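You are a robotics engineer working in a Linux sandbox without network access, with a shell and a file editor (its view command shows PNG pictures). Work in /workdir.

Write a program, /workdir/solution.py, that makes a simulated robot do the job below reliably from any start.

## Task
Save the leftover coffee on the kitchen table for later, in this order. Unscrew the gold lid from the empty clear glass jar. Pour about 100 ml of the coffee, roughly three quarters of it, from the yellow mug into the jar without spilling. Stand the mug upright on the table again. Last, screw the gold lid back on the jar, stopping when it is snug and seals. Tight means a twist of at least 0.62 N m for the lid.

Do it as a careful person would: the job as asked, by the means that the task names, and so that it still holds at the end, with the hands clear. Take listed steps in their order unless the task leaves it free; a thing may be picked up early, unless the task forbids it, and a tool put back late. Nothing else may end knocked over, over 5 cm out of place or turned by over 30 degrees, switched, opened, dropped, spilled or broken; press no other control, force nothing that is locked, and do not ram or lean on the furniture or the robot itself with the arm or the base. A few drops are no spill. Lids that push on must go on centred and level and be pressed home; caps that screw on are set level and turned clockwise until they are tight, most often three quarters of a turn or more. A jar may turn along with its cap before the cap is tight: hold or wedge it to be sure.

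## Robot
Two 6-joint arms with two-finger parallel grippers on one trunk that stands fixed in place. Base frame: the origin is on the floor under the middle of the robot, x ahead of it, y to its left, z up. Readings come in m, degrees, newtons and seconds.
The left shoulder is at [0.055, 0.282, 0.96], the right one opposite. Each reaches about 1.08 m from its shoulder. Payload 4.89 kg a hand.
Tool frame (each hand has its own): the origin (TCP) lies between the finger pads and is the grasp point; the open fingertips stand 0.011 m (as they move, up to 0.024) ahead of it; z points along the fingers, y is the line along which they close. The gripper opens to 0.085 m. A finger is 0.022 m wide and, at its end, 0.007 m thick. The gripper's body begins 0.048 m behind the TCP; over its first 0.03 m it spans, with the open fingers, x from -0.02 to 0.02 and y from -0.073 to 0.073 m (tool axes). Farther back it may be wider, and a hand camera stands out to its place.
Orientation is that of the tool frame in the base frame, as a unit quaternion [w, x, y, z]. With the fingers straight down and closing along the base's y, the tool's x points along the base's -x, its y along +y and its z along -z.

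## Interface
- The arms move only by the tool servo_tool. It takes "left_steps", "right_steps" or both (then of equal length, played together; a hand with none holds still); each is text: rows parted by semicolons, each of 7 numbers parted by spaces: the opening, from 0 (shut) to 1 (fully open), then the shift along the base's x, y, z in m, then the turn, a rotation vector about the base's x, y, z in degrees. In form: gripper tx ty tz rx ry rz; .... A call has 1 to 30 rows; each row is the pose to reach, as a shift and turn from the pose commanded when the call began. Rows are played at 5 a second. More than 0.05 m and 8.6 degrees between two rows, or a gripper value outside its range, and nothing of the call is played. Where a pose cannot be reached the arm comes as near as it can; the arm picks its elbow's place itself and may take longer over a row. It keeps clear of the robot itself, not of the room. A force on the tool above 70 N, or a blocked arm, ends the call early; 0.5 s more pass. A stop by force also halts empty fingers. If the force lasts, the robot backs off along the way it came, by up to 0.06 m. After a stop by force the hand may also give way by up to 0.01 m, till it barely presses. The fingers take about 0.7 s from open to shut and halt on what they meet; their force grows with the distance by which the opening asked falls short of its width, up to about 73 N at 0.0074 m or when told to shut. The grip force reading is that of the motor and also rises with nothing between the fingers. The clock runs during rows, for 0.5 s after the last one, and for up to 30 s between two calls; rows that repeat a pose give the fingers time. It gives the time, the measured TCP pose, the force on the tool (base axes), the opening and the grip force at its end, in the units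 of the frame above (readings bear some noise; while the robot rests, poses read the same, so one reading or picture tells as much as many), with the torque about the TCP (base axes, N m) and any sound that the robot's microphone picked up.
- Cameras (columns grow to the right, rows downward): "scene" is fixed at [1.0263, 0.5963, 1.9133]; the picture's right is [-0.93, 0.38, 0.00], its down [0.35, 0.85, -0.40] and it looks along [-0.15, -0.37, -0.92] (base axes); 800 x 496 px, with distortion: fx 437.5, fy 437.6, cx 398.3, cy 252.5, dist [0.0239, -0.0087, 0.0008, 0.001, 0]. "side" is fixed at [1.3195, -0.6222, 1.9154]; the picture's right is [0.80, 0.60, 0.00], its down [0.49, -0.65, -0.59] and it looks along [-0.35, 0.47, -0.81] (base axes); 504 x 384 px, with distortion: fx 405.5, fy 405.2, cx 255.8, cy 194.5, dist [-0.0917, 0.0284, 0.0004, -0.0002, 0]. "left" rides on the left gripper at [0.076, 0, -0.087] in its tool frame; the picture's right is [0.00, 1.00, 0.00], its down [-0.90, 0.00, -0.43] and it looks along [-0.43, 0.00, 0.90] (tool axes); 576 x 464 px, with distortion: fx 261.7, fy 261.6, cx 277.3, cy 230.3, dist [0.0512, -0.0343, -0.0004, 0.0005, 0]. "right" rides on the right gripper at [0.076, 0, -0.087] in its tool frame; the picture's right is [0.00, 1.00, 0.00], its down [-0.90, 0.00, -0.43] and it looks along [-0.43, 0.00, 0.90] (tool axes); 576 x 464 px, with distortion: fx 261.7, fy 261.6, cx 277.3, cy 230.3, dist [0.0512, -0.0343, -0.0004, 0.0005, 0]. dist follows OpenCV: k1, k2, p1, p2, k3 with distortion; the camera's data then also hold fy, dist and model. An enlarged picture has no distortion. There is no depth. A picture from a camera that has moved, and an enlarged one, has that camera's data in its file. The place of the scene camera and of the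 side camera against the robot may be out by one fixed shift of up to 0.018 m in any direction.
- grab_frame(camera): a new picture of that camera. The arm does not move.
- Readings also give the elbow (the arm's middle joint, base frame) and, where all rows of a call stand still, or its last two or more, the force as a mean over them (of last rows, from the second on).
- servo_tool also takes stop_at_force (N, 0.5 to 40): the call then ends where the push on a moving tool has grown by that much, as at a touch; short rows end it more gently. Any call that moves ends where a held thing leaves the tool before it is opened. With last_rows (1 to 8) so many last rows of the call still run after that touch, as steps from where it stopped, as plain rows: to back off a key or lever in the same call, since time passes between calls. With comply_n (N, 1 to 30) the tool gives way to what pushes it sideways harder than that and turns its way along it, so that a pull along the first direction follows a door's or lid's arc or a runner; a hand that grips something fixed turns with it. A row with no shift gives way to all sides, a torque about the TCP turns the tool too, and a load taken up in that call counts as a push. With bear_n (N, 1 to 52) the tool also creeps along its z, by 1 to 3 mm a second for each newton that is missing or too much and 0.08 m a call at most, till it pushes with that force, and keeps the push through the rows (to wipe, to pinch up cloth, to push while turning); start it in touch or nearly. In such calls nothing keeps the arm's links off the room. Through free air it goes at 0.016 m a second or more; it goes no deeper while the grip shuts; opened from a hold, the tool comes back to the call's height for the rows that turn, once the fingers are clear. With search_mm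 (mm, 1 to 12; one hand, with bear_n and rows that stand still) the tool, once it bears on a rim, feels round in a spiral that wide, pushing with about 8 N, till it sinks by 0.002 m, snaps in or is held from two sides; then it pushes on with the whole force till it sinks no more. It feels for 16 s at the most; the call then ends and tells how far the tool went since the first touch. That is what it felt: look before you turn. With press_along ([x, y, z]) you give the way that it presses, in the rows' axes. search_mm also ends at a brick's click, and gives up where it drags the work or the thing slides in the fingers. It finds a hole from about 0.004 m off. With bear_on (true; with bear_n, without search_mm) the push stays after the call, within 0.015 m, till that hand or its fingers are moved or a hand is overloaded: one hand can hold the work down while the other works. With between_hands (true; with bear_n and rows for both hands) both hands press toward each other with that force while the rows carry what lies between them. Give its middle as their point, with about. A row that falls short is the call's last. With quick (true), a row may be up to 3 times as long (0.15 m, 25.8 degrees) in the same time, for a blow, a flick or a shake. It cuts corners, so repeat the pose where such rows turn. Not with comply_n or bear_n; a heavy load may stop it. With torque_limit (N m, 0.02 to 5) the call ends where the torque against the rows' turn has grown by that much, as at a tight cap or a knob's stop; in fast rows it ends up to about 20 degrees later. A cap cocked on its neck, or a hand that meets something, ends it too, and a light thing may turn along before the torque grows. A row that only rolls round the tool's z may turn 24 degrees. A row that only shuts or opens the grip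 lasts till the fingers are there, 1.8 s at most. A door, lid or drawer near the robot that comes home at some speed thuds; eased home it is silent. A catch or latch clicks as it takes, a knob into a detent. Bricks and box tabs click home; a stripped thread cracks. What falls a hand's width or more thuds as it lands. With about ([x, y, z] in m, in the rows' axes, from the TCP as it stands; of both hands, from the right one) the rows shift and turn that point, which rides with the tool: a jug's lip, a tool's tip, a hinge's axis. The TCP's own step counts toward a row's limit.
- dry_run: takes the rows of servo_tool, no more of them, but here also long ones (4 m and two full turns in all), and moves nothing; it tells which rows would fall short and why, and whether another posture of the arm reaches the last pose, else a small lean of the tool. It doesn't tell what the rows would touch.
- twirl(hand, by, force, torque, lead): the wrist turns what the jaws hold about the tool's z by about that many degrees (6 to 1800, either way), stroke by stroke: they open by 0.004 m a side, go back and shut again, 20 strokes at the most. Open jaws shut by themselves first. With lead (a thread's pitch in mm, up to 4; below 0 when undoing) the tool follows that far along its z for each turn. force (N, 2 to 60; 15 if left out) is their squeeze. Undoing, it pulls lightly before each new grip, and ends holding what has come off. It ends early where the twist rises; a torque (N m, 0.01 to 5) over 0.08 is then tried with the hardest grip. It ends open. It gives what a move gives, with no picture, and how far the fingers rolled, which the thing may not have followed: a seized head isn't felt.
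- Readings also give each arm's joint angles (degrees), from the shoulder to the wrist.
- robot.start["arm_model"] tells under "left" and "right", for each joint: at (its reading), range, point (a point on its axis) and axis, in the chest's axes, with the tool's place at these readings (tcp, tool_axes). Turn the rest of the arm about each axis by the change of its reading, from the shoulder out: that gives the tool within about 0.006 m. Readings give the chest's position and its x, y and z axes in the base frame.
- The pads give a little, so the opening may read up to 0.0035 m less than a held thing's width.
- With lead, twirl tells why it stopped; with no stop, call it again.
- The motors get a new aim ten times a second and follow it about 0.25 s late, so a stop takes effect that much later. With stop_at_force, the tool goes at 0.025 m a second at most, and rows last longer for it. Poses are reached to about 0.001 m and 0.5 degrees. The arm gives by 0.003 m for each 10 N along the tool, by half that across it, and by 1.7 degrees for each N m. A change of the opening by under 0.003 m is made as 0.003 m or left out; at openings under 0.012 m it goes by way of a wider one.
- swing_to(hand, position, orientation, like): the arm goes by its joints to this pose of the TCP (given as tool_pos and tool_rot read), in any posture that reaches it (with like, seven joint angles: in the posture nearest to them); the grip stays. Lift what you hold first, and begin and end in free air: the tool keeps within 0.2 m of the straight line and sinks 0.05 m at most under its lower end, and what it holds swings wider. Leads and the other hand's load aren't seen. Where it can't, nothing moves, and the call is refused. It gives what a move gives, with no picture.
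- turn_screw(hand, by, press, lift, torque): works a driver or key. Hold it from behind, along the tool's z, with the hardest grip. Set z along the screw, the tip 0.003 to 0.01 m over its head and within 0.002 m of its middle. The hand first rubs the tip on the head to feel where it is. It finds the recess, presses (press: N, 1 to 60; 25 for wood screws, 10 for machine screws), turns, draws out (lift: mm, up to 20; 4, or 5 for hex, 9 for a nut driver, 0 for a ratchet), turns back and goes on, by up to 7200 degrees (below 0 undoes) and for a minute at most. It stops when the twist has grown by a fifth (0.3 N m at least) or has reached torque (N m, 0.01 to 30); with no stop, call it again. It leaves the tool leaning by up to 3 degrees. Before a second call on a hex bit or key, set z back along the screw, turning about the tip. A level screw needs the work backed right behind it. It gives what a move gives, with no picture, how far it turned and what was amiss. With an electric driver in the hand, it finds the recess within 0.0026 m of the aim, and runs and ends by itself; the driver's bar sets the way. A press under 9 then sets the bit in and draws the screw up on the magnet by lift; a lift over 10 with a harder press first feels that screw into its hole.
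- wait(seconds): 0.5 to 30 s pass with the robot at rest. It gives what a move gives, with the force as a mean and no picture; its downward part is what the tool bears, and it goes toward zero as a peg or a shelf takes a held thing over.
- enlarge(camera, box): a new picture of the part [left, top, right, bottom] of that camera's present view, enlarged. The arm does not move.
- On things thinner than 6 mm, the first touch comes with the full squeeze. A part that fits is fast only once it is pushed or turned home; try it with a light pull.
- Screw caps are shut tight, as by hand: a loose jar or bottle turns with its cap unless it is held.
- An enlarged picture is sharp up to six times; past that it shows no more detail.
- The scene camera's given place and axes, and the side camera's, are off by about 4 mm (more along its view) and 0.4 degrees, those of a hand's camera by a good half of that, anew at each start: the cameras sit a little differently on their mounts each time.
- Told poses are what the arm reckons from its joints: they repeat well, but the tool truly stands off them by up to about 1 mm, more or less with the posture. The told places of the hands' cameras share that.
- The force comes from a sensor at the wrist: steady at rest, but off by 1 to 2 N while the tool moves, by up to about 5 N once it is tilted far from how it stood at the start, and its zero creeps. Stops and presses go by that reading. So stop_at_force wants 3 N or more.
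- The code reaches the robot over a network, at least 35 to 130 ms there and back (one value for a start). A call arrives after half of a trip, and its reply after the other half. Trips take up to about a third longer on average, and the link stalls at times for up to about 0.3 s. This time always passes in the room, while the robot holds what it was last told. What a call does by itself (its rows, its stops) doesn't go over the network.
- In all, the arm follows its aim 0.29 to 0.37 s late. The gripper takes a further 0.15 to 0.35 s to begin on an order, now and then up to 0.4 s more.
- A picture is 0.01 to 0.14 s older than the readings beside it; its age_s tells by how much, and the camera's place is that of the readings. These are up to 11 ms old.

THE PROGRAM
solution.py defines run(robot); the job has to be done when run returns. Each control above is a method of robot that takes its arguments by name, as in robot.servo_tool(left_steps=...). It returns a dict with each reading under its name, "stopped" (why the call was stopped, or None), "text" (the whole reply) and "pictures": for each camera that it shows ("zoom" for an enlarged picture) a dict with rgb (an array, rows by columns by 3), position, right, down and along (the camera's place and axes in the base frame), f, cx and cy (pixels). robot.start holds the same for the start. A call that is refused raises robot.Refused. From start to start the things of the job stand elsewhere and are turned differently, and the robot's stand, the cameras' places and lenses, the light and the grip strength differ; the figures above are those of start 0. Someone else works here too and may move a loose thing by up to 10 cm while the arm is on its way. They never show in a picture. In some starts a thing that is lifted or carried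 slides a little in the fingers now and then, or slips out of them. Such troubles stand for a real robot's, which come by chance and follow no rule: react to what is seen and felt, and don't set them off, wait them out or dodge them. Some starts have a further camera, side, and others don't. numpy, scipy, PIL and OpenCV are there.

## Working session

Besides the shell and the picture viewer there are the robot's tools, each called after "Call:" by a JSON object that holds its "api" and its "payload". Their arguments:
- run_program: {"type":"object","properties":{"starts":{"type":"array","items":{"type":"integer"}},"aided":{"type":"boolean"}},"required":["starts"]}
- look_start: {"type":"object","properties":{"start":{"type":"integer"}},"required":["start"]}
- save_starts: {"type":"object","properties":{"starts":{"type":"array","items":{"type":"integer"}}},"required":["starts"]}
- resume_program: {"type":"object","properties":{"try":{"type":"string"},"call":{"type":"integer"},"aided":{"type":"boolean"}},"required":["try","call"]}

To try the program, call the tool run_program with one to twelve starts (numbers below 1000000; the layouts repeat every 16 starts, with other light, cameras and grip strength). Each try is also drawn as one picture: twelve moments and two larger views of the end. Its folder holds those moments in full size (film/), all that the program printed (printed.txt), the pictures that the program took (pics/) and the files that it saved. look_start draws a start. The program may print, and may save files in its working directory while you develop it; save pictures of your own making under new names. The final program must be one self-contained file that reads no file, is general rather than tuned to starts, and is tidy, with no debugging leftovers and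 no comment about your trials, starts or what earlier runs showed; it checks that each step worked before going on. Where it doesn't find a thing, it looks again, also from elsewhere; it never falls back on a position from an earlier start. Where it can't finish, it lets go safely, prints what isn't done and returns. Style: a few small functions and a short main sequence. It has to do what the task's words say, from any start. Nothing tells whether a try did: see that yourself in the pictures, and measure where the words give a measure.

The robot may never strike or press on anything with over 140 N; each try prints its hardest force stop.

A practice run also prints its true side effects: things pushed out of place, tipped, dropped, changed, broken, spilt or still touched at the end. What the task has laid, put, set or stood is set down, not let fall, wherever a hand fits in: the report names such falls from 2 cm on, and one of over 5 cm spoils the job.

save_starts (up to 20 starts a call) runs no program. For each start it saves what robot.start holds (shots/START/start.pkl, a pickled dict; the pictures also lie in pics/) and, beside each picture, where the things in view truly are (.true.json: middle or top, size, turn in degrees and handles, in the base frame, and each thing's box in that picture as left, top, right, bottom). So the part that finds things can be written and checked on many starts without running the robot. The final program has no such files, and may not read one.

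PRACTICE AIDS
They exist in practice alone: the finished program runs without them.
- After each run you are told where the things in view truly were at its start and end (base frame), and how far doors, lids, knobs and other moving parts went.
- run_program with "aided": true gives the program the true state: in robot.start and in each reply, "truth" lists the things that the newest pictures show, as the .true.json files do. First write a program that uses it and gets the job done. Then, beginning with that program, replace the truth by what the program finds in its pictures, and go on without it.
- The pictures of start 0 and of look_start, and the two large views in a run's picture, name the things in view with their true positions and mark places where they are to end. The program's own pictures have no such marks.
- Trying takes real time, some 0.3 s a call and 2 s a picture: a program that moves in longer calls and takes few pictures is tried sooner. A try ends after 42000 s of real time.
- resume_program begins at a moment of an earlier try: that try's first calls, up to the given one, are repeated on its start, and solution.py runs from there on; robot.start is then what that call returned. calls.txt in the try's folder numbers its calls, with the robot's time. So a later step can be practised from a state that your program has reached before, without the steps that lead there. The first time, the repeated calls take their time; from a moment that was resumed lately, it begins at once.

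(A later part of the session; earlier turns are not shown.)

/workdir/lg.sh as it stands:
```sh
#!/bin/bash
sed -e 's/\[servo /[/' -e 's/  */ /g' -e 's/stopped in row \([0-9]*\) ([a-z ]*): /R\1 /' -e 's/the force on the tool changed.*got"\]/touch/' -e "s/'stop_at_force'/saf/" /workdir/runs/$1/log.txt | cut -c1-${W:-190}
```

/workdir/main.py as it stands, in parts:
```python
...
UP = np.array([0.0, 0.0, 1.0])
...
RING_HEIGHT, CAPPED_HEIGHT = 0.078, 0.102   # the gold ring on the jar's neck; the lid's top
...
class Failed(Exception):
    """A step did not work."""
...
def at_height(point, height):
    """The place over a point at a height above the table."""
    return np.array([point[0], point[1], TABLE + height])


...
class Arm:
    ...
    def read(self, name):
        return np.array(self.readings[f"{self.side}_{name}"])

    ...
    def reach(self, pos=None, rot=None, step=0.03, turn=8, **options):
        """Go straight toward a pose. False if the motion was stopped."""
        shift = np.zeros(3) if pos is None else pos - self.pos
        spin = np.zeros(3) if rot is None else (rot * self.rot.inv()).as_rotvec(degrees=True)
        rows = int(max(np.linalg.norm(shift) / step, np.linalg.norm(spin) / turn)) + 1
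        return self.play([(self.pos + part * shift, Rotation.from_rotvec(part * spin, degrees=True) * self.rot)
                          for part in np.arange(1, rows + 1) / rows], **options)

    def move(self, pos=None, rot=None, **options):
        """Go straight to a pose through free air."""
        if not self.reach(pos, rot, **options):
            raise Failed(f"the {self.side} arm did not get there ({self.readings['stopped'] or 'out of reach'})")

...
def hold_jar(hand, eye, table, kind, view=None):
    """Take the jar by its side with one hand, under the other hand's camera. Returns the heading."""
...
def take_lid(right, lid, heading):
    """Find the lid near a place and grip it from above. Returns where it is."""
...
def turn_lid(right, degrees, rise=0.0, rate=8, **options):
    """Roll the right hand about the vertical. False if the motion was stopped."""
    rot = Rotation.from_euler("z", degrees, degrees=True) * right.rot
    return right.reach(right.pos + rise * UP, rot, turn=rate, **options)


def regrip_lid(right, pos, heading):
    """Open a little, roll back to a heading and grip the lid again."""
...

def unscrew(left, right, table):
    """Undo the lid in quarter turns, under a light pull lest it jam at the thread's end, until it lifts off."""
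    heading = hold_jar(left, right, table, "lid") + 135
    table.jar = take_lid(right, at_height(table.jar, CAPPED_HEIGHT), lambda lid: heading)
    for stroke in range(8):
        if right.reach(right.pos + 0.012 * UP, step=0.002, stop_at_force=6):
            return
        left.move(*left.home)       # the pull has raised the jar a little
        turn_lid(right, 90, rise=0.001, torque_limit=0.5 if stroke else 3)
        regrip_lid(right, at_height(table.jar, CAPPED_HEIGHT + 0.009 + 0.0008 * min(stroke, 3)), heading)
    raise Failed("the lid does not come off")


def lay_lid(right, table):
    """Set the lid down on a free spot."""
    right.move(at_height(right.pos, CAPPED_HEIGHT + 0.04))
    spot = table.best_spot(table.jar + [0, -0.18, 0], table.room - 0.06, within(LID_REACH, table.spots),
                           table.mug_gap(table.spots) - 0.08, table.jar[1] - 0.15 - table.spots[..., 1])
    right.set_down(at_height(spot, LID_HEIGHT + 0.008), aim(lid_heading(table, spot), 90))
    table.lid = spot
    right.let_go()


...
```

```bash
cd /workdir && ls runs | tail -10; cat us.py; python3 us.py 038 | cut -c1-220; cat dev.py; cat faults.py
```

```text
036_start160051
037_start160051
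038_start160051
038_start64
038_start67
038_start69
038_start71
038_start76
038_start77
038_start79
# unscrew summary: per stroke, lid angle on the jar, jar height, side force, pull force, torque
import re,sys,glob
for d in sorted(glob.glob(f'runs/{sys.argv[1]}_start*')):
    out=[]; on=False
    for l in open(d+'/log.txt'):
        if l.startswith('== unscrew'): on=True; out.append('|')
        if l.startswith(('== lay_lid','== FAULT lay','== recover')): on=False
        if on and ('torque_limit' in l or "'stop_at_force': 6" in l):
            f=[float(x) for x in re.search(r'f=\[(.*?)\]',l)[1].split()]; jar=re.search(r'jar\[[^\]]*,([\d.]+)\] (-?\d+)/',l); lid=re.search(r'lid\[[^\]]*,([\d.]+)\] (-?\d+)/',l)
            if 'torque_limit' in l: out.append(f"T{(int(lid[2])-int(jar[2]))%360}/j{jar[2]}/s{(f[0]**2+f[1]**2)**.5:.0f}/z{f[2]:.0f}"+('!STOP' if 'stopped' in l else ''))
            else: out.append(f"p{float(jar[1])*1000-800:.0f}"+('' if 'stopped' in l else 'OFF'))
    print(d[5:],*out)
038_start160051 | p0 T90/j-89/s3/z-1 p1 T179/j-89/s2/z-3 p1 T269/j-89/s2/z-3 p0 T359/j-89/s2/z0 p0OFF
038_start64 | p2 T87/j88/s1/z-2 p2 T177/j88/s1/z-3 p2 T267/j88/s1/z-2 p2 T356/j88/s0/z0 p1OFF
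038_start67 | p1 T90/j-89/s1/z-3 p1 T180/j-89/s3/z-3 p0 T270/j-89/s3/z-2 p1 T0/j-89/s0/z-0 p0OFF
038_start69 | p1 T90/j-82/s2/z-2 p1 T179/j-82/s3/z-2 p1 T269/j-82/s2/z-2 p1 T359/j-82/s0/z0
038_start71 | p1 T90/j-1/s3/z-4 p1 T180/j-1/s4/z-3 p1 T270/j-1/s5/z-1 p0OFF
038_start76 | p1 T89/j180/s1/z-3 p1 T179/j180/s3/z-3 p1 T269/j180/s3/z-3 p2 T358/j180/s0/z-0 p0OFF
038_start77 | p1 T90/j77/s3/z-2 p1 T180/j77/s1/z-3 p0 T270/j77/s3/z0 p0OFF
038_start79 | p2 T90/j96/s2/z-3 p2 T179/j97/s5/z-4 p1 T270/j97/s8/z-2 p0OFF


# ======== development logging ========
np.set_printoptions(precision=4, suppress=True, linewidth=200)
LOG = open("log.txt", "w")
def log(*a): print(*a, file=LOG, flush=True)
N = [0]; SEEN = {}
_call = Arm.call
def _logged(s, control, **k):
    try: r = _call(s, control, **k)
    except Exception as e:
        log("REFUSED", control, s.side, e); raise
    T = {t["name"]: t for t in r.get("truth") or []}
    tr = [f"{n[-3:]}{T[n]['centre']} {T[n]['yaw']:.0f}/{T[n]['tilt']}".replace(", ", ",") for n in ("empty jar", "lid", "mug") if n in T]
    for n, t in T.items():
        if n in ("empty jar", "lid", "mug", "biscuit") or "centre" not in t: continue
        if n in SEEN and np.linalg.norm(np.array(t["centre"]) - SEEN[n]) > 0.0015: log("     MOVED", n, SEEN[n], t["centre"]); del SEEN[n]
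        SEEN.setdefault(n, np.array(t["centre"]))
    if control in ("grab_frame", "enlarge"):
        N[0] += 1; log(f"  pic {s.side[0]} #{N[0]}"); return r
    extra = [l[:230] for l in r["text"].split("\n") if not l.startswith(("t:", "left_", "right_", "chest")) and "joints allow" not in l]
    o = {a: b for a, b in k.items() if not a.endswith("steps") and a not in ("hand", "position", "orientation", "like")}
    log(f"[{control[:5]} {s.side[0]} t={r.get('t')}] p={s.pos} f={s.read('ft_force')} mz={s.read('torque')[2]} o={s.read('opening')}", o or "", extra or "", *tr)
    return r
Arm.call = _logged
_fit = fit_outline
LAST = [0]
def fit_outline(*a):
    r = _fit(*a); LAST[0] = r[1]; return r
def _wrap(name, show=None):
    f = globals()[name]
    def g(*a, **k):
        if not show: log("==", name)
        r = f(*a, **k)
        if show: log("    ", name, *show(a, r))
        return r
    globals()[name] = g
_wrap("find_circle", lambda a, r: (a[1], r, round(LAST[0], 2)))
_wrap("jar_ml", lambda a, r: (r and round(r, 1), round(LAST[0], 2)))
_wrap("find_handle", lambda a, r: (r,))
_wrap("find_fingers", lambda a, r: (np.round(r[0] * 1000, 1), round(r[1], 2)))
for _n in "hold_jar unscrew lay_lid take_mug tip_out seat_lid tighten".split(): _wrap(_n)
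_init = HeldMug.__init__
def _held(s, *a):
    _init(s, *a); log(f"     HELD ml={s.ml:.1f} pitch={s.pitch:.1f} rim={s.rim}")
HeldMug.__init__ = _held

_recover = Arm.recover
def _rec(s): log("== recover", s.side); _recover(s)
Arm.recover = _rec

# ======== development fault injection, by layout ========
LAYOUT = {(0.779,0.11):0,(0.795,0.062):2,(0.69,0.09):3,(0.686,0.097):4,(0.747,0.106):5,(0.818,0.106):6,(0.69,0.097):7,(0.742,0.054):8,
          (0.695,0.093):9,(0.715,0.11):11,(0.686,0.096):12,(0.688,0.1):13,(0.75,0.096):14,(0.813,0.108):15}
def once(name, fault):
    """Replace the first call of a function."""
    f = globals()[name]
    def g(*a, **k):
        globals()[name] = f; log("== FAULT", name); return fault(f, *a, **k)
    globals()[name] = g
def drop(arm, rise):
    arm.move(arm.pos + rise * UP, step=0.01); arm.width = 1.0; arm.play([(arm.pos, arm.rot)] * 3); arm.grip(0)
    raise Failed("injected: the held thing left the tool")
def lid_drop_jar(rise): once("lay_lid", lambda f, right, table: drop(right, rise))
def lid_drop_table():
    def fault(f, right, table, heading):
        take_lid(right, table.lid, lambda lid: lid_heading(table, lid)); drop(right, 0.03)
    once("seat_lid", fault)
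def short_pour(ml): once("tip_out", lambda f, left, jar, mug, keep: f(left, jar, mug, keep + ml))
def seat_off(dx, dy):
    def fault(f, right, table, heading):
        sd = right.set_down; right.set_down = lambda p, r: sd(p + [dx, dy, 0], r)
        try: f(right, table, heading)
        finally: del right.set_down
    once("seat_lid", fault)
def move_mug(dx, dy, turn=0):
    def fault(f, left, table):
        old = table.mug.copy(); mug = f(left, table); new = table.mug + [dx, dy, 0]
        h = heading_of(left.rot.apply(UP)) + turn
        left.set_down(*mug.standing(new, h)); left.let_go(); left.stand_by(False); table.mug = old
        return f(left, table)
    once("take_mug", fault)
def move_jar(dx, dy):
    def fault(f, left, right, table):
        hold_jar(left, right, table, "lid"); p, r = left.home; left.move(p + 0.02 * UP); left.set_down(p + [dx, dy, 0], r); left.let_go()
        raise Failed("injected: jar moved")
    once("unscrew", fault)
def move_lid(dx, dy):
    def fault(f, right, table, heading):
        take_lid(right, table.lid, lambda lid: lid_heading(table, lid)); p, r = right.home
        right.move(p + 0.03 * UP); right.set_down(p + [dx, dy, 0], r); right.let_go()
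        return f(right, table, heading)
    once("seat_lid", fault)
def weigh():
    def fz():
        r = np.array([(ARMS[0].readings.update(ARMS[0].robot.wait(seconds=0.5)), [a.read("ft_force")[2] for a in ARMS])[1] for _ in range(16)])
        return r.mean(axis=0), r.std(axis=0)
    def fault(f, *a):
        b = fz(); f(*a); c = fz(); log("WEIGH ml: mug lost, jar gained", (c[0] - b[0]) * [1, -1] / 9.81e-3, "sd", b[1], c[1])
    once("tip_out", fault)
ARMS = []
_ai = Arm.__init__
def _ai2(s, *a): _ai(s, *a); ARMS.append(s)
Arm.__init__ = _ai2
_run = run
def run(robot):
    jar = [t for t in robot.start["truth"] if t["name"] == "empty jar"][0]["centre"]
    k = LAYOUT.get((round(jar[0], 3), round(jar[1], 3)), 10 if jar[0] > 0.85 else 1)
    log("layout", k, FAULTS.get(k)); exec(FAULTS.get(k, ""))
    _run(robot)
```

View /workdir/runs/038_start69/film.png

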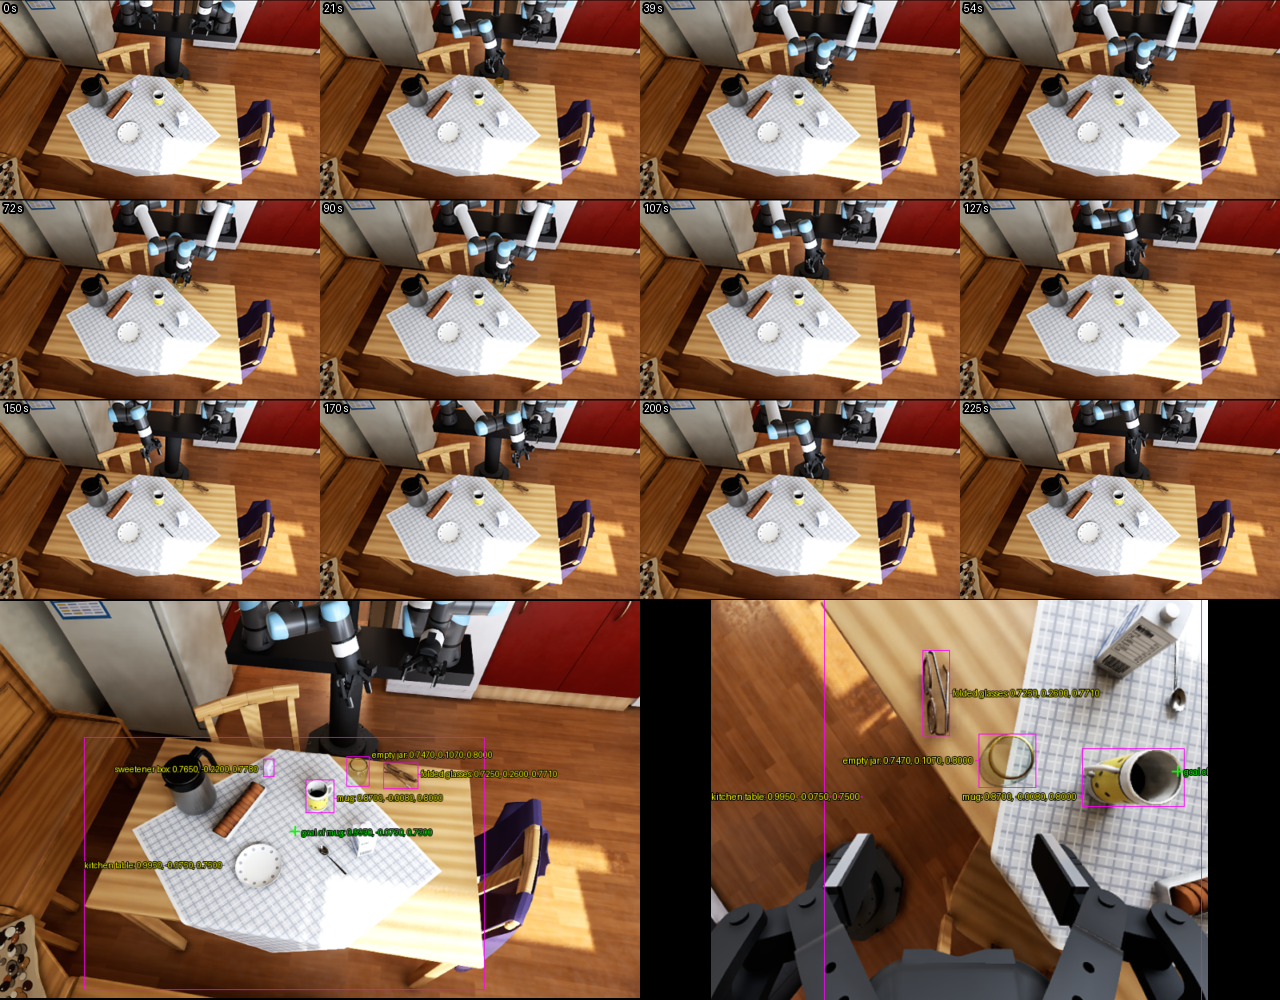

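```bash
cd /workdir && for r in 028 038; do grep -h "are still running" runs/${r}_start*/solution.py | sort | uniq -c; for d in runs/${r}_start*; do echo -n "$d: "; cat $d/printed.txt | tr '\n' ' ' | cut -c1-200; echo; done; done; grep -h "HELD\|jar_ml" runs/038_start*/log.txt | cut -c1-60 | head -50
```

```text
     12     first, last = brim_tilt(mug.ml), brim_tilt(keep_ml - 10)    # 10 ml are still running at the end
runs/028_start160000: Mishap: the jar has slid down in the fingers. Mishap: the left arm did not get there (stopped in row 11 (left hand): the held thing left the tool; the commanded pose is now the measured one). The jar 

runs/028_start160017: The jar holds 99 ml of coffee. The lid is tight at 0.87 N m. 

runs/028_start160034: The jar holds 98 ml of coffee. The lid is tight at 0.86 N m. 

runs/028_start160051: The jar holds 94 ml of coffee. Mishap: the lid does not get tight. The lid is tight at 0.87 N m. 

runs/028_start160068: The jar holds 101 ml of coffee. The lid is tight at 0.87 N m. 

runs/028_start160085: The jar holds 96 ml of coffee. The lid is tight at 0.88 N m. 

runs/028_start160102: The jar holds 99 ml of coffee. The lid is tight at 0.83 N m. 

runs/028_start160119: The jar holds 97 ml of coffee. The lid is tight at 0.81 N m. 

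runs/028_start160136: Mishap: the left arm did not get there (stopped in row 8 (left hand): the held thing left the tool; the commanded pose is now the measured one). The jar holds 99 ml of coffee. The lid is tight at 0.85

runs/028_start160153: The jar holds 100 ml of coffee. The lid is tight at 0.86 N m. 

runs/028_start160170: The jar holds 103 ml of coffee. The lid is tight at 0.84 N m. 

runs/028_start160187: The jar holds 95 ml of coffee. The lid is tight at 0.84 N m. 

      8     first, last = brim_tilt(mug.ml), brim_tilt(keep_ml - 10)    # 10 ml are still running at the end
runs/038_start160051: The jar holds 94 ml of coffee. The lid is tight at 0.88 N m. 

runs/038_start64: The jar holds 94 ml of coffee. The lid is tight at 0.87 N m. 

runs/038_start67: The jar holds 90 ml of coffee. The lid is tight at 0.86 N m. 

runs/038_start69: Mishap: the lid is no longer between the fingers. Mishap: the lid is not to be seen. Mishap: the lid is not to be seen. Mishap: the lid is not to be seen. Mishap: the lid is not to be seen. Mishap: th

runs/038_start71: Mishap: the left arm did not get there (stopped in row 11 (left hand): the held thing left the tool; the commanded pose is now the measured one). The jar holds 100 ml of coffee. The lid is tight at 0.

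runs/038_start76: The jar holds 99 ml of coffee. The lid is tight at 0.84 N m. 

runs/038_start77: The jar holds 94 ml of coffee. The lid is tight at 0.88 N m. 

runs/038_start79: The jar holds 89 ml of coffee. The jar holds 103 ml of coffee. The lid is tight at 0.86 N m. 

     HELD ml=132.7 pitch=55.2 rim=[ 0.0143  0.0006 -0.0222]
     HELD ml=121.5 pitch=56.0 rim=[ 0.0142  0.0004 -0.0229]
     jar_ml 94.0 0.64
     HELD ml=21.4 pitch=55.5 rim=[ 0.0146  0.0002 -0.0236]
     HELD ml=132.6 pitch=55.7 rim=[ 0.015  -0.     -0.0229]
     HELD ml=122.4 pitch=55.7 rim=[ 0.0145 -0.0007 -0.0244]
     jar_ml 93.6 0.75
     HELD ml=25.6 pitch=55.4 rim=[ 0.0144 -0.0008 -0.0245]
     HELD ml=135.7 pitch=57.6 rim=[ 0.012   0.0003 -0.0216]
     HELD ml=120.1 pitch=56.4 rim=[ 0.0143  0.0005 -0.0226]
     jar_ml 90.3 0.67
     HELD ml=25.3 pitch=55.7 rim=[ 0.0149  0.0001 -0.0223]
     HELD ml=129.6 pitch=55.6 rim=[ 0.0138  0.0003 -0.0209]
     HELD ml=129.0 pitch=55.6 rim=[ 0.0136  0.0001 -0.0212]
     jar_ml 100.2 0.8
     HELD ml=20.0 pitch=55.1 rim=[ 0.0133 -0.0004 -0.021 ]
     HELD ml=129.0 pitch=55.3 rim=[ 0.0142  0.0004 -0.021 ]
     HELD ml=128.6 pitch=55.4 rim=[ 0.014   0.0004 -0.0212]
     jar_ml 99.2 0.83
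     HELD ml=19.6 pitch=55.2 rim=[ 0.014  -0.0002 -0.0212]
     HELD ml=130.1 pitch=55.8 rim=[ 0.0142  0.0002 -0.023 ]
     HELD ml=124.3 pitch=55.4 rim=[ 0.0142 -0.0001 -0.0223]
     jar_ml 94.4 0.69
     HELD ml=19.9 pitch=55.3 rim=[ 0.0145  0.0001 -0.0229]
     HELD ml=131.8 pitch=55.6 rim=[ 0.0142  0.0002 -0.0224]
     HELD ml=129.0 pitch=56.2 rim=[ 0.0138  0.0008 -0.0226]
     jar_ml 89.4 0.78
     HELD ml=35.3 pitch=57.5 rim=[ 0.0154  0.0001 -0.0224]
     jar_ml 102.6 0.69
     HELD ml=12.8 pitch=57.2 rim=[ 0.016   0.0001 -0.0223]
```

```bash
cd /workdir && python3 - <<'EOF'
s=open('main.py').read()
old=s[s.index('def unscrew(left, right, table):'):s.index('def lay_lid(right, table):')]
new='''def lid_lifts(left, right):
    """Pull lightly on the lid. True if it comes off."""
    if right.reach(right.pos + 0.012 * UP, step=0.002, stop_at_force=6):
        return True
    left.move(*left.home)       # the pull has raised the jar a little
    return False


def unscrew(left, right, table):
    """Undo the lid in quarter turns until it lifts off."""
    heading = hold_jar(left, right, table, "lid") + 135
    table.jar = take_lid(right, at_height(table.jar, CAPPED_HEIGHT), lambda lid: heading)
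    for stroke in range(8):
        if lid_lifts(left, right):      # the pull also keeps it from jamming at the thread's end
            return
        turn_lid(right, 90, rise=0.001, torque_limit=0.5 if stroke else 3)
        if lid_lifts(left, right):      # a lid that has come free is not let go
            return
        regrip_lid(right, at_height(table.jar, CAPPED_HEIGHT + 0.009 + 0.0008 * min(stroke, 3)), heading)
    raise Failed("the lid does not come off")


'''
s=s.replace(old,new)
open('main.py','w').write(s)
EOF
cp main.py main_v6.py
sed -i 's/(0.779,0.11):0,/(0.779,0.11):0,(0.779,0.109):0,/' faults.py
cat main.py dev.py faults.py > solution.py; echo 'FAULTS = {0: "lid_drop_jar(0.004)"}' >> solution.py; python3 -c "import ast;ast.parse(open('solution.py').read())"; awk 'length>120' main.py; grep -n "lid_drop_jar(" runs/*/solution.py | grep FAULTS | cut -c1-260 | sort -u -t: -k3 | head
```

```text
runs/025_start4242/solution.py:757:FAULTS = {0: "lid_drop_jar(0.015)", 3: "lid_drop_table()", 4: "short_pour(14)", 5: "seat_off(0.004, 0)", 7: "seat_off(0, 0.007)", 8: "move_jar(0.04, 0.09)", 14: "move_lid(0.0, -0.0001); short_pour(30)"}
runs/038_start160051/solution.py:780:FAULTS = {0: "lid_drop_jar(0.015)", 5: "seat_off(0.0025, 0)", 7: "seat_off(0, 0.006)"}
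runs/026_start48/solution.py:766:FAULTS = {0: "lid_drop_jar(0.015)", 5: "seat_off(0.004, 0)", 7: "seat_off(0, 0.007)", 4: "seat_off(-0.012, 0.004)", 6: "move_mug(0.09,-0.03)", 8: "move_lid(0.05,-0.08)", 3: "lid_drop_jar(0.003)", 9: "move_mug(-0.03,-0.09)"}
```

Call:
{"api": "run_program", "payload": {"starts": [69,64,160051,93,94,95], "aided": true}}

```text
start 69: the program ran to its end; ended at 282 s after 152 calls; force stops 0; side effects: none; picture: runs/039_start69/film.png
truly, at the start (base frame, m): empty jar middle [0.747, 0.106, 0.8], turned -83.0 degrees; mug middle [0.87, -0.008, 0.8], turned 130.0 degrees; kitchen table top [0.995, -0.075, 0.75], turned 180.0 degrees; lid middle [0.746, 0.107, 0.845], turned -83.0 degrees; folded glasses middle [0.725, 0.26, 0.771], turned -118.0 degrees; sweetener box middle [0.765, -0.22, 0.778], turned 165.0 degrees
truly, at the end (base frame, m): empty jar middle [0.746, 0.109, 0.8], turned -86.0 degrees; mug middle [0.871, -0.009, 0.8], turned 130.0 degrees; kitchen table top [0.995, -0.075, 0.75], turned 180.0 degrees; lid middle [0.745, 0.11, 0.845], turned -72.0 degrees; folded glasses middle [0.725, 0.26, 0.771], turned -118.0 degrees; sweetener box middle [0.765, -0.22, 0.778], turned 165.0 degrees; jug lid middle [0.904, -0.446, 0.929], turned to -0.0 degrees (shut 0.0, open 75.0); biscuit middle [0.858, -0.24, 0.778], turned 156.0 degrees; biscuit middle [0.874, -0.246, 0.778], turned 157.0 degrees; biscuit middle [0.89, -0.253, 0.778], turned 157.0 degrees; biscuit middle [0.906, -0.259, 0.778], turned 157.0 degrees
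truly, parts that move: jug lid turns from 0 (shut) to 75 (open) degrees: -0 at the start, -0 to -0 on the way, -0 at the end
The jar holds 101 ml of coffee.
The lid is tight at 0.82 N m.

start 64: the program ran to its end; ended at 366 s after 196 calls; force stops 0; side effects: none; picture: runs/039_start64/film.png
truly, at the start (base frame, m): empty jar middle [0.779, 0.109, 0.8], turned 85.0 degrees; mug middle [0.87, -0.008, 0.8], turned 130.0 degrees; kitchen table top [0.995, -0.075, 0.75], turned 180.0 degrees; folded glasses middle [0.725, 0.26, 0.771], turned -118.0 degrees; lid middle [0.778, 0.11, 0.845], turned 85.0 degrees; sweetener box middle [0.765, -0.22, 0.778], turned 165.0 degrees
truly, at the end (base frame, m): empty jar middle [0.766, 0.097, 0.8], turned 87.0 degrees; mug middle [0.871, -0.009, 0.8], turned 130.0 degrees; kitchen table top [0.995, -0.075, 0.75], turned 180.0 degrees; lid middle [0.766, 0.097, 0.845], turned -83.0 degrees; folded glasses middle [0.725, 0.26, 0.771], turned -118.0 degrees; sweetener box middle [0.765, -0.22, 0.778], turned 165.0 degrees; jug lid middle [0.904, -0.446, 0.929], turned to -0.0 degrees (shut 0.0, open 75.0); biscuit middle [0.858, -0.24, 0.778], turned 156.0 degrees; biscuit middle [0.874, -0.246, 0.778], turned 157.0 degrees; biscuit middle [0.89, -0.253, 0.778], turned 157.0 degrees; biscuit middle [0.906, -0.259, 0.778], turned 157.0 degrees
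truly, parts that move: jug lid turns from 0 (shut) to 75 (open) degrees: -0 at the start, -0 to -0 on the way, -0 at the end
Mishap: injected: the held thing left the tool.
The jar holds 96 ml of coffee.
The lid is tight at 0.85 N m.

start 160051: the program ran to its end; ended at 289 s after 156 calls; force stops 0; side effects: none; picture: runs/039_start160051/film.png
truly, at the start (base frame, m): empty jar middle [0.69, 0.09, 0.8], turned -90.0 degrees; mug middle [0.82, -0.008, 0.8], turned 130.0 degrees; kitchen table top [0.945, -0.075, 0.75], turned 180.0 degrees; folded glasses middle [0.675, 0.26, 0.771], turned -118.0 degrees; lid middle [0.688, 0.091, 0.845], turned -90.0 degrees; sweetener box middle [0.715, -0.22, 0.778], turned 165.0 degrees
truly, at the end (base frame, m): empty jar middle [0.69, 0.094, 0.8], turned -90.0 degrees; mug middle [0.82, -0.009, 0.8], turned 130.0 degrees; kitchen table top [0.945, -0.075, 0.75], turned 180.0 degrees; lid middle [0.689, 0.095, 0.845], turned -92.0 degrees; folded glasses middle [0.675, 0.26, 0.771], turned -118.0 degrees; sweetener box middle [0.715, -0.22, 0.778], turned 165.0 degrees; jug lid middle [0.854, -0.446, 0.929], turned to -0.0 degrees (shut 0.0, open 75.0); biscuit middle [0.808, -0.24, 0.778], turned 156.0 degrees; biscuit middle [0.824, -0.246, 0.778], turned 157.0 degrees; biscuit middle [0.84, -0.253, 0.778], turned 157.0 degrees; biscuit middle [0.856, -0.259, 0.778], turned 157.0 degrees; thermal jug middle [0.837, -0.44, 0.84], turned 162.0 degrees; biscuit middle [0.873, -0.266, 0.778], turned 157.0 degrees; biscuit middle [0.889, -0.272, 0.778], turned 157.0 degrees; biscuit middle [0.905, -0.279, 0.778], turned 157.0 degrees
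truly, parts that move: jug lid turns from 0 (shut) to 75 (open) degrees: -0 at the start, -0 to -0 on the way, -0 at the end
The jar holds 91 ml of coffee.
The lid is tight at 0.90 N m.

start 93: the program ran to its end; ended at 293 s after 151 calls; force stops 0; side effects: none; picture: runs/039_start93/film.png
truly, at the start (base frame, m): empty jar middle [0.688, 0.1, 0.8], turned 76.0 degrees; mug middle [0.82, -0.008, 0.8], turned 130.0 degrees; kitchen table top [0.945, -0.075, 0.75], turned 180.0 degrees; lid middle [0.687, 0.101, 0.845], turned 76.0 degrees; folded glasses middle [0.675, 0.26, 0.771], turned -118.0 degrees; sweetener box middle [0.715, -0.22, 0.778], turned 165.0 degrees; biscuit middle [0.807, -0.242, 0.778], turned 158.0 degrees; jug lid middle [0.854, -0.446, 0.929], turned to -0.0 degrees (shut 0.0, open 75.0); biscuit middle [0.823, -0.249, 0.778], turned 158.0 degrees
truly, at the end (base frame, m): empty jar middle [0.688, 0.103, 0.8], turned 77.0 degrees; mug middle [0.821, -0.01, 0.8], turned 130.0 degrees; kitchen table top [0.945, -0.075, 0.75], turned 180.0 degrees; lid middle [0.687, 0.104, 0.845], turned 91.0 degrees; folded glasses middle [0.675, 0.26, 0.771], turned -118.0 degrees; sweetener box middle [0.715, -0.22, 0.778], turned 165.0 degrees; jug lid middle [0.854, -0.446, 0.929], turned to -0.0 degrees (shut 0.0, open 75.0); biscuit middle [0.808, -0.24, 0.778], turned 156.0 degrees; biscuit middle [0.824, -0.246, 0.778], turned 156.0 degrees; biscuit middle [0.84, -0.253, 0.778], turned 156.0 degrees; biscuit middle [0.856, -0.259, 0.778], turned 157.0 degrees; thermal jug middle [0.837, -0.44, 0.84], turned 162.0 degrees; biscuit middle [0.873, -0.266, 0.778], turned 157.0 degrees; biscuit middle [0.889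, -0.272, 0.778], turned 157.0 degrees; biscuit middle [0.905, -0.279, 0.778], turned 157.0 degrees
truly, parts that move: jug lid turns from 0 (shut) to 75 (open) degrees: -0 at the start, -0 to -0 on the way, -0 at the end
The jar holds 95 ml of coffee.
The lid is tight at 0.81 N m.

start 94: the program ran to its end; ended at 348 s after 167 calls; force stops 0; side effects: none; picture: runs/039_start94/film.png
truly, at the start (base frame, m): empty jar middle [0.75, 0.096, 0.8], turned -92.0 degrees; mug middle [0.87, -0.008, 0.8], turned 130.0 degrees; kitchen table top [0.995, -0.075, 0.75], turned 180.0 degrees; folded glasses middle [0.725, 0.26, 0.771], turned -118.0 degrees; lid middle [0.749, 0.097, 0.845], turned -92.0 degrees; sweetener box middle [0.765, -0.22, 0.778], turned 165.0 degrees
truly, at the end (base frame, m): empty jar middle [0.75, 0.105, 0.8], turned -87.0 degrees; mug middle [0.871, -0.009, 0.8], turned 130.0 degrees; kitchen table top [0.995, -0.075, 0.75], turned 180.0 degrees; lid middle [0.749, 0.106, 0.845], turned 10.0 degrees; folded glasses middle [0.725, 0.26, 0.771], turned -118.0 degrees; sweetener box middle [0.765, -0.22, 0.778], turned 165.0 degrees; jug lid middle [0.904, -0.446, 0.929], turned to -0.0 degrees (shut 0.0, open 75.0); biscuit middle [0.858, -0.24, 0.778], turned 157.0 degrees; biscuit middle [0.874, -0.246, 0.778], turned 157.0 degrees; biscuit middle [0.89, -0.253, 0.778], turned 157.0 degrees; biscuit middle [0.906, -0.259, 0.778], turned 157.0 degrees
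truly, parts that move: jug lid turns from 0 (shut) to 75 (open) degrees: -0 at the start, -0 to -0 on the way, -0 at the end
The jar holds 97 ml of coffee.
The lid is tight at 0.88 N m.

start 95: the program ran to its end; ended at 321 s after 175 calls; force stops 0; side effects: none; picture: runs/039_start95/film.png
truly, at the start (base frame, m): empty jar middle [0.813, 0.108, 0.8], turned 96.0 degrees; mug middle [0.82, -0.008, 0.8], turned 130.0 degrees; kitchen table top [0.945, -0.075, 0.75], turned 180.0 degrees; sweetener box middle [0.715, -0.22, 0.778], turned 165.0 degrees; folded glasses middle [0.675, 0.26, 0.771], turned -118.0 degrees; biscuit middle [0.807, -0.242, 0.778], turned 158.0 degrees
truly, at the end (base frame, m): empty jar middle [0.769, 0.1, 0.8], turned 94.0 degrees; mug middle [0.816, -0.009, 0.8], turned 138.0 degrees; kitchen table top [0.945, -0.075, 0.75], turned 180.0 degrees; folded glasses middle [0.675, 0.26, 0.771], turned -118.0 degrees; sweetener box middle [0.722, -0.214, 0.778], turned 162.0 degrees; lid middle [0.77, 0.1, 0.845], turned 77.0 degrees; jug lid middle [0.854, -0.446, 0.929], turned to -0.0 degrees (shut 0.0, open 75.0); biscuit middle [0.807, -0.237, 0.778], turned 156.0 degrees; biscuit middle [0.824, -0.244, 0.778], turned 156.0 degrees; biscuit middle [0.84, -0.25, 0.778], turned 156.0 degrees; biscuit middle [0.856, -0.257, 0.778], turned 156.0 degrees; thermal jug middle [0.837, -0.44, 0.84], turned 162.0 degrees; biscuit middle [0.872, -0.264, 0.778], turned 156.0 degrees; biscuit middle [0.888, -0.271, 0.778], turned 156.0 degrees; biscuit middle [0.904, -0.277, 0.778], turned 156.0 degrees
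truly, parts that move: jug lid turns from 0 (shut) to 75 (open) degrees: -0 at the start, -0 to -0 on the way, -0 at the end
Mishap: the jar has slid down in the fingers.
The jar holds 98 ml of coffee.
The lid is tight at 0.86 N m.
```

```bash
cd /workdir && cp main.py solution.py && python3 us.py 039 | cut -c1-260; grep -c MOVED runs/039_start*/log.txt; W=230 bash lg.sh 039_start95 | grep -v "find_fingers\| pic " | sed -n 1,75p
```

```text
039_start160051 | p0 T90/j-89/s3/z-2 p2 p1 T180/j-89/s4/z-2 p2 p1 T271/j-89/s2/z0 p0OFF
039_start64 | p2 T88/j87/s2/z-2 p3 p2 T178/j87/s2/z-3 p3 p2 T268/j87/s2/z-4 p2 p2 T359/j87/s0/z-0 p0OFF | p2 T88/j87/s0/z0 p0OFF
039_start69 | p1 T90/j-82/s2/z-2 p1 p1 T180/j-82/s4/z-1 p1 p1 T270/j-82/s8/z-1 p0OFF
039_start93 | p1 T90/j76/s3/z-3 p0 p2 T181/j76/s4/z-5 p2 p1 T270/j77/s6/z1 p0OFF
039_start94 | p1 T89/j-89/s4/z-3 p2 p2 T179/j-89/s4/z-3 p2 p2 T270/j-89/s7/z-3 p2 p2 T358/j-88/s11/z-0 p0OFF
039_start95 | | p1 T90/j96/s1/z-3 p2 p0 T180/j96/s3/z0 p1 p1 T271/j95/s0/z-0 p0OFF
runs/039_start160051/log.txt:0
runs/039_start64/log.txt:0
runs/039_start69/log.txt:0
runs/039_start93/log.txt:0
runs/039_start94/log.txt:0
runs/039_start95/log.txt:3
layout 15 None
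[swing l t=4.1] p=[0.5797 0.2598 1.08 ] f=[-0.6 0.7 -1.8] mz=0.02 o=0.0851 jar[0.813,0.108,0.8] 96/0 lid[0.813,0.108,0.845] 96/0 mug[0.82,-0.008,0.8] 130/0
[r t=8.0] p=[ 0.7824 -0.0254 1.11 ] f=[0.6 1.4 0.6] mz=-0.01 o=0.0851 jar[0.813,0.108,0.8] 96/0 lid[0.813,0.108,0.845] 96/0 mug[0.82,-0.008,0.8] 130/0
 find_circle coffee [ 0.8319 -0.0146 0.791 ] 0.93
[r t=9.9] p=[ 0.8136 -0.0403 0.9598] f=[1.7 1.2 0.8] mz=0.05 o=0.0851 jar[0.813,0.108,0.8] 96/0 lid[0.813,0.108,0.845] 96/0 mug[0.82,-0.008,0.8] 130/0
 find_circle coffee [ 0.8295 -0.0189 0.791 ] 0.89
 find_handle 128
 find_circle lid [0.8141 0.1129 0.853 ] 0.99
[r t=11.7] p=[0.7962 0.0869 0.9717] f=[1.3 0.8 0.3] mz=0.03 o=0.0851 jar[0.813,0.108,0.8] 96/0 lid[0.813,0.108,0.845] 96/0 mug[0.82,-0.008,0.8] 130/0
 find_circle lid [0.8121 0.1095 0.853 ] 1.0
[r t=13.7] p=[ 0.7928 -0.0104 1.1097] f=[1.1 1.1 0.6] mz=0.01 o=0.0851 jar[0.813,0.108,0.8] 96/0 lid[0.813,0.108,0.845] 96/0 mug[0.82,-0.008,0.8] 130/0
[r t=15.1] p=[ 0.7532 -0.0897 1.1096] f=[1.1 1.2 0.6] mz=0.01 o=0.0851 jar[0.813,0.108,0.8] 96/0 lid[0.813,0.108,0.845] 96/0 mug[0.82,-0.008,0.8] 130/0
[swing r t=17.8] p=[ 0.5803 -0.2599 1.0797] f=[1.2 1.3 0.4] mz=0.01 o=0.0851 jar[0.813,0.108,0.8] 96/0 lid[0.813,0.108,0.845] 96/0 mug[0.82,-0.008,0.8] 130/0
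[swing l t=18.7] p=[0.5799 0.2602 1.0799] f=[-1.1 1.3 -2.3] mz=-0.07 o=0.0851 jar[0.813,0.108,0.8] 96/0 lid[0.813,0.108,0.845] 96/0 mug[0.82,-0.008,0.8] 130/0
[r t=22.5] p=[0.794 0.0829 0.9677] f=[1.4 0.6 0.6] mz=0.03 o=0.0851 jar[0.813,0.108,0.8] 96/0 lid[0.813,0.108,0.845] 96/0 mug[0.82,-0.008,0.8] 130/0
 find_circle ring None 0.41
== unscrew
== hold_jar
[r t=24.7] p=[0.794 0.0851 0.9725] f=[1.3 1.2 0.8] mz=0.01 o=0.0851 jar[0.813,0.108,0.8] 96/0 lid[0.813,0.108,0.845] 96/0 mug[0.82,-0.008,0.8] 130/0
 find_circle lid [0.8121 0.109 0.853 ] 1.0
[l t=27.0] p=[0.6421 0.1393 0.9498] f=[-0.9 0.5 -2.3] mz=0.04 o=0.0851 jar[0.813,0.108,0.8] 96/0 lid[0.813,0.108,0.845] 96/0 mug[0.82,-0.008,0.8] 130/0
 find_circle lid [0.8124 0.1087 0.853 ] 1.0
[l t=29.0] p=[0.745 0.1209 0.8252] f=[-0.9 0.9 -2.1] mz=-0.02 o=0.0851 jar[0.813,0.108,0.8] 96/0 lid[0.813,0.108,0.845] 96/0 mug[0.82,-0.008,0.8] 130/0
 find_circle lid [0.8123 0.1088 0.853 ] 1.0
[l t=32.6] p=[0.8095 0.1095 0.81 ] f=[-0.7 0.9 -1.8] mz=-0.02 o=0.0851 {saf: 8} jar[0.813,0.108,0.8] 96/0 lid[0.813,0.108,0.845] 96/0 mug[0.82,-0.008,0.8] 130/0
[l t=35.0] p=[0.8094 0.1094 0.8101] f=[-0.6 0.3 -1.7] mz=0.05 o=0.071 jar[0.814,0.109,0.8] 96/0 lid[0.814,0.109,0.845] 96/0 mug[0.82,-0.008,0.8] 130/0
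[l t=36.1] p=[0.809 0.1096 0.828 ] f=[-1.3 1. -3.8] mz=-0.03 o=0.071 jar[0.813,0.109,0.818] 96/0 lid[0.814,0.109,0.863] 96/0 mug[0.82,-0.008,0.8] 130/0
[l t=37.4] p=[0.7611 0.0994 0.8286] f=[-0.1 1.2 0.2] mz=-0.02 o=0.0707 jar[0.768,0.099,0.8] 96/2 lid[0.769,0.098,0.845] 96/2 mug[0.82,-0.008,0.8] 130/0
[l t=38.4] p=[0.7607 0.0985 0.8307] f=[-1. -0.4 0.9] mz=-0.06 o=0.0701 {saf: 4} ["R2 touch jar[0.768,0.098,0.8] 96/3 lid[0.769,0.095,0.845] 96/3 mug[0.82,-0.008,0.8] 130/0
== recover right
== recover left
[l t=39.9] p=[0.7612 0.0995 0.8297] f=[ 0.1 0.8 -2.2] mz=-0.04 o=0.0848 jar[0.768,0.099,0.8] 96/2 lid[0.769,0.099,0.845] 96/2 mug[0.82,-0.008,0.8] 130/0
[l t=41.8] p=[0.6054 0.1272 0.8615] f=[-0.7 0.7 -1.7] mz=0.01 o=0.0848 jar[0.768,0.099,0.8] 96/2 lid[0.769,0.099,0.845] 96/2 mug[0.82,-0.008,0.8] 130/0
[r t=42.7] p=[0.794 0.0851 1.0007] f=[1. 0.9 0.6] mz=0.01 o=0.0851 jar[0.768,0.099,0.8] 96/2 lid[0.769,0.099,0.845] 96/2 mug[0.82,-0.008,0.8] 130/0
[swing r t=45.5] p=[ 0.5806 -0.2593 1.0796] f=[1.2 0.5 0.6] mz=0.03 o=0.0851 jar[0.768,0.099,0.8] 96/2 lid[0.769,0.099,0.845] 96/2 mug[0.82,-0.008,0.8] 130/0
[l t=47.2] p=[0.6054 0.1272 1.0009] f=[-0.8 0.6 -2.8] mz=0.02 o=0.0848 jar[0.768,0.099,0.8] 96/2 lid[0.769,0.099,0.845] 96/2 mug[0.82,-0.008,0.8] 130/0
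[swing l t=48.6] p=[0.5798 0.2599 1.0798] f=[-1.7 0.4 -2.4] mz=0.08 o=0.0848 jar[0.768,0.099,0.8] 96/2 lid[0.769,0.099,0.845] 96/2 mug[0.82,-0.008,0.8] 130/0
[r t=52.4] p=[0.7457 0.0731 0.9681] f=[0.9 0.6 0.7] mz=0.03 o=0.0851 jar[0.768,0.099,0.8] 96/2 lid[0.769,0.099,0.845] 96/2 mug[0.82,-0.008,0.8] 130/0
 find_circle ring None 0.29
== unscrew
== hold_jar
[r t=53.8] p=[0.7457 0.0731 0.9721] f=[0.9 0.6 0.3] mz=0.01 o=0.0851 jar[0.768,0.099,0.8] 96/2 lid[0.769,0.099,0.845] 96/2 mug[0.82,-0.008,0.8] 130/0
 find_circle lid [0.7683 0.0996 0.853 ] 0.99
[l t=56.0] p=[0.5994 0.1356 0.9499] f=[ 0.4 1.3 -2.4] mz=-0.11 o=0.0848 jar[0.768,0.099,0.8] 96/2 lid[0.769,0.099,0.845] 96/2 mug[0.82,-0.008,0.8] 130/0
 find_circle lid [0.7685 0.0993 0.853 ] 0.99
[l t=58.0] p=[0.7022 0.1141 0.8253] f=[-0.7 1.5 -2.6] mz=-0.1 o=0.0848 jar[0.768,0.099,0.8] 96/2 lid[0.769,0.099,0.845] 96/2 mug[0.82,-0.008,0.8] 130/0
 find_circle lid [0.7686 0.0992 0.853 ] 0.99
[l t=61.7] p=[0.7648 0.0999 0.8101] f=[-0.7 0.4 -2.4] mz=0.05 o=0.0848 {saf: 8} jar[0.768,0.099,0.8] 96/2 lid[0.769,0.099,0.845] 96/2 mug[0.82,-0.008,0.8] 130/0
[l t=64.0] p=[0.7647 0.1 0.81 ] f=[-0.6 0.7 -2.3] mz=0.0 o=0.072 jar[0.768,0.1,0.8] 96/2 lid[0.77,0.099,0.845] 96/2 mug[0.82,-0.008,0.8] 130/0
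[r t=64.9] p=[0.7505 0.0743 0.9715] f=[0.7 0.8 0.7] mz=0.0 o=0.0851 jar[0.768,0.1,0.8] 96/2 lid[0.77,0.099,0.845] 96/2 mug[0.82,-0.008,0.8] 130/0
 find_circle lid [0.7692 0.0996 0.853 ] 0.93
[r t=67.7] p=[0.7689 0.0993 0.9127] f=[ 0.2 -0.1 0.2] mz=0.02 o=0.0851 jar[0.768,0.1,0.8] 96/2 lid[0.77,0.099,0.845] 96/2 mug[0.82,-0.008,0.8] 130/0
 find_circle near lid [0.768 0.1001 0.853 ] 0.96
[r t=70.6] p=[0.77 0.0995 0.8614] f=[0.3 0.3 0.3] mz=0.02 o=0.0851 {saf: 8} jar[0.768,0.1,0.8] 96/2 lid[0.77,0.099,0.845] 96/2 mug[0.82,-0.008,0.8] 130/0
[r t=72.5] p=[0.7698 0.0994 0.8617] f=[0.2 0.1 0.5] mz=-0.01 o=0.0614 jar[0.768,0.1,0.8] 96/2 lid[0.77,0.099,0.845] 96/2 mug[0.82,-0.008,0.8] 130/0
[r t=74.0] p=[0.7697 0.0993 0.8627] f=[ 0. 0.5 -1.9] mz=-0.01 o=0.0614 {saf: 6} ["R4 touch jar[0.769,0.1,0.801] 96/2 lid[0.77,0.099,0.846] 96/2 mug[0.82,-0.008,0.8] 130/0
[l t=74.8] p=[0.7647 0.0999 0.8103] f=[-0.5 1. -1. ] mz=-0.05 o=0.072 jar[0.769,0.1,0.8] 96/2 lid[0.77,0.099,0.845] 96/2 mug[0.82,-0.008,0.8] 130/0
[r t=77.9] p=[0.7697 0.1004 0.8631] f=[-1. -0.2 -2.9] mz=-0.06 o=0.0614 {'torque_limit': 3} jar[0.769,0.1,0.801] 96/1 lid[0.77,0.1,0.847] -174/1 mug[0.82,-0.008,0.8] 130/0
[r t=79.4] p=[0.7699 0.1004 0.865 ] f=[-0.8 -0.3 -2.6] mz=0.01 o=0.0614 {saf: 6} ["R5 touch jar[0.769,0.099,0.802] 96/1 lid[0.77,0.1,0.848] -174/1 mug[0.82,-0.008,0.8] 130/0
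[l t=80.3] p=[0.7653 0.0994 0.8104] f=[0.9 2.9 1.5] mz=-0.13 o=0.0717 jar[0.769,0.099,0.8] 96/1 lid[0.77,0.1,0.846] -174/1 mug[0.82,-0.008,0.8] 130/0
[r t=82.7] p=[0.7699 0.0995 0.8624] f=[0.1 0.1 0.4] mz=0.01 o=0.0736 jar[0.769,0.099,0.8] 96/1 lid[0.769,0.099,0.846] -174/1 mug[0.82,-0.008,0.8] 130/0
[r t=85.7] p=[0.7688 0.1001 0.8643] f=[-0.2 0.3 0. ] mz=0.02 o=0.0736 jar[0.769,0.099,0.8] 96/1 lid[0.769,0.099,0.846] -174/1 mug[0.82,-0.008,0.8] 130/0
[r t=87.4] p=[0.7688 0.1001 0.8647] f=[0.3 0.5 0. ] mz=0.02 o=0.0627 jar[0.768,0.099,0.8] 96/1 lid[0.769,0.099,0.846] -174/1 mug[0.82,-0.008,0.8] 130/0
[r t=88.8] p=[0.7685 0.1001 0.8649] f=[ 0. -0.1 0.1] mz=0.02 o=0.0627 {saf: 6} ["R4 touch jar[0.768,0.099,0.8] 96/1 lid[0.769,0.099,0.846] -174/1 mug[0.82,-0.008,0.8] 130/0
[l t=89.9] p=[0.7651 0.0996 0.8105] f=[-0.8 -0.2 -2.1] mz=-0.11 o=0.0717 jar[0.769,0.099,0.8] 96/1 lid[0.769,0.099,0.846] -174/1 mug[0.82,-0.008,0.8] 130/0
[r t=93.0] p=[0.7685 0.0997 0.8661] f=[-1.9 -2. 0.3] mz=-0.06 o=0.0627 {'torque_limit': 0.5} jar[0.769,0.1,0.8] 96/1 lid[0.77,0.1,0.847] -84/1 mug[0.82,-0.008,0.8] 130/0
[r t=94.5] p=[0.7689 0.0996 0.8673] f=[-0.4 -0.5 -1.2] mz=-0.01 o=0.0627 {saf: 6} ["R5 touch jar[0.77,0.099,0.801] 96/1 lid[0.77,0.1,0.848] -85/1 mug[0.82,-0.008,0.8] 130/0
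[l t=95.4] p=[0.7652 0.1002 0.8107] f=[ 1.8 1.4 -1.5] mz=-0.13 o=0.0717 jar[0.769,0.1,0.8] 96/1 lid[0.77,0.1,0.847] -85/1 mug[0.82,-0.008,0.8] 130/0
[r t=97.1] p=[0.7693 0.0997 0.8675] f=[-0.1 -0.1 0.4] mz=0.0 o=0.0733 jar[0.768,0.1,0.8] 96/1 lid[0.769,0.1,0.847] -84/1 mug[0.82,-0.008,0.8] 130/0
[r t=100.2] p=[0.7688 0.1 0.8624] f=[ 0.2 -0.1 0. ] mz=0.0 o=0.0733 jar[0.769,0.1,0.8] 96/1 lid[0.769,0.1,0.847] -84/1 mug[0.82,-0.008,0.8] 130/0
[r t=101.9] p=[0.7689 0.1 0.8626] f=[0. 0. 0.2] mz=0.0 o=0.0614 jar[0.769,0.1,0.8] 96/1 lid[0.769,0.1,0.847] -84/1 mug[0.82,-0.008,0.8] 130/0
[r t=103.3] p=[0.7693 0.1 0.8638] f=[-0.1 0.3 -1.6] mz=-0.01 o=0.0614 {saf: 6} ["R5 touch jar[0.769,0.1,0.801] 96/1 lid[0.769,0.1,0.848] -84/1 mug[0.82,-0.008,0.8] 130/0
[l t=104.2] p=[0.7649 0.1001 0.8104] f=[-0.7 2.1 -0.4] mz=-0.2 o=0.0717 jar[0.769,0.1,0.8] 96/1 lid[0.769,0.1,0.847] -84/1 mug[0.82,-0.008,0.8] 130/0
[r t=107.5] p=[0.7691 0.1003 0.865 ] f=[ 0. 0. -0.2] mz=0.03 o=0.0614 {'torque_limit': 0.5} jar[0.769,0.1,0.8] 95/1 lid[0.769,0.1,0.849] 6/1 mug[0.82,-0.008,0.8] 130/0
[r t=109.6] p=[0.7688 0.1002 0.8763] f=[0.5 0. 0. ] mz=0.01 o=0.0614 {saf: 6} jar[0.769,0.1,0.8] 95/1 lid[0.769,0.1,0.861] 6/1 mug[0.82,-0.008,0.8] 130/0
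```

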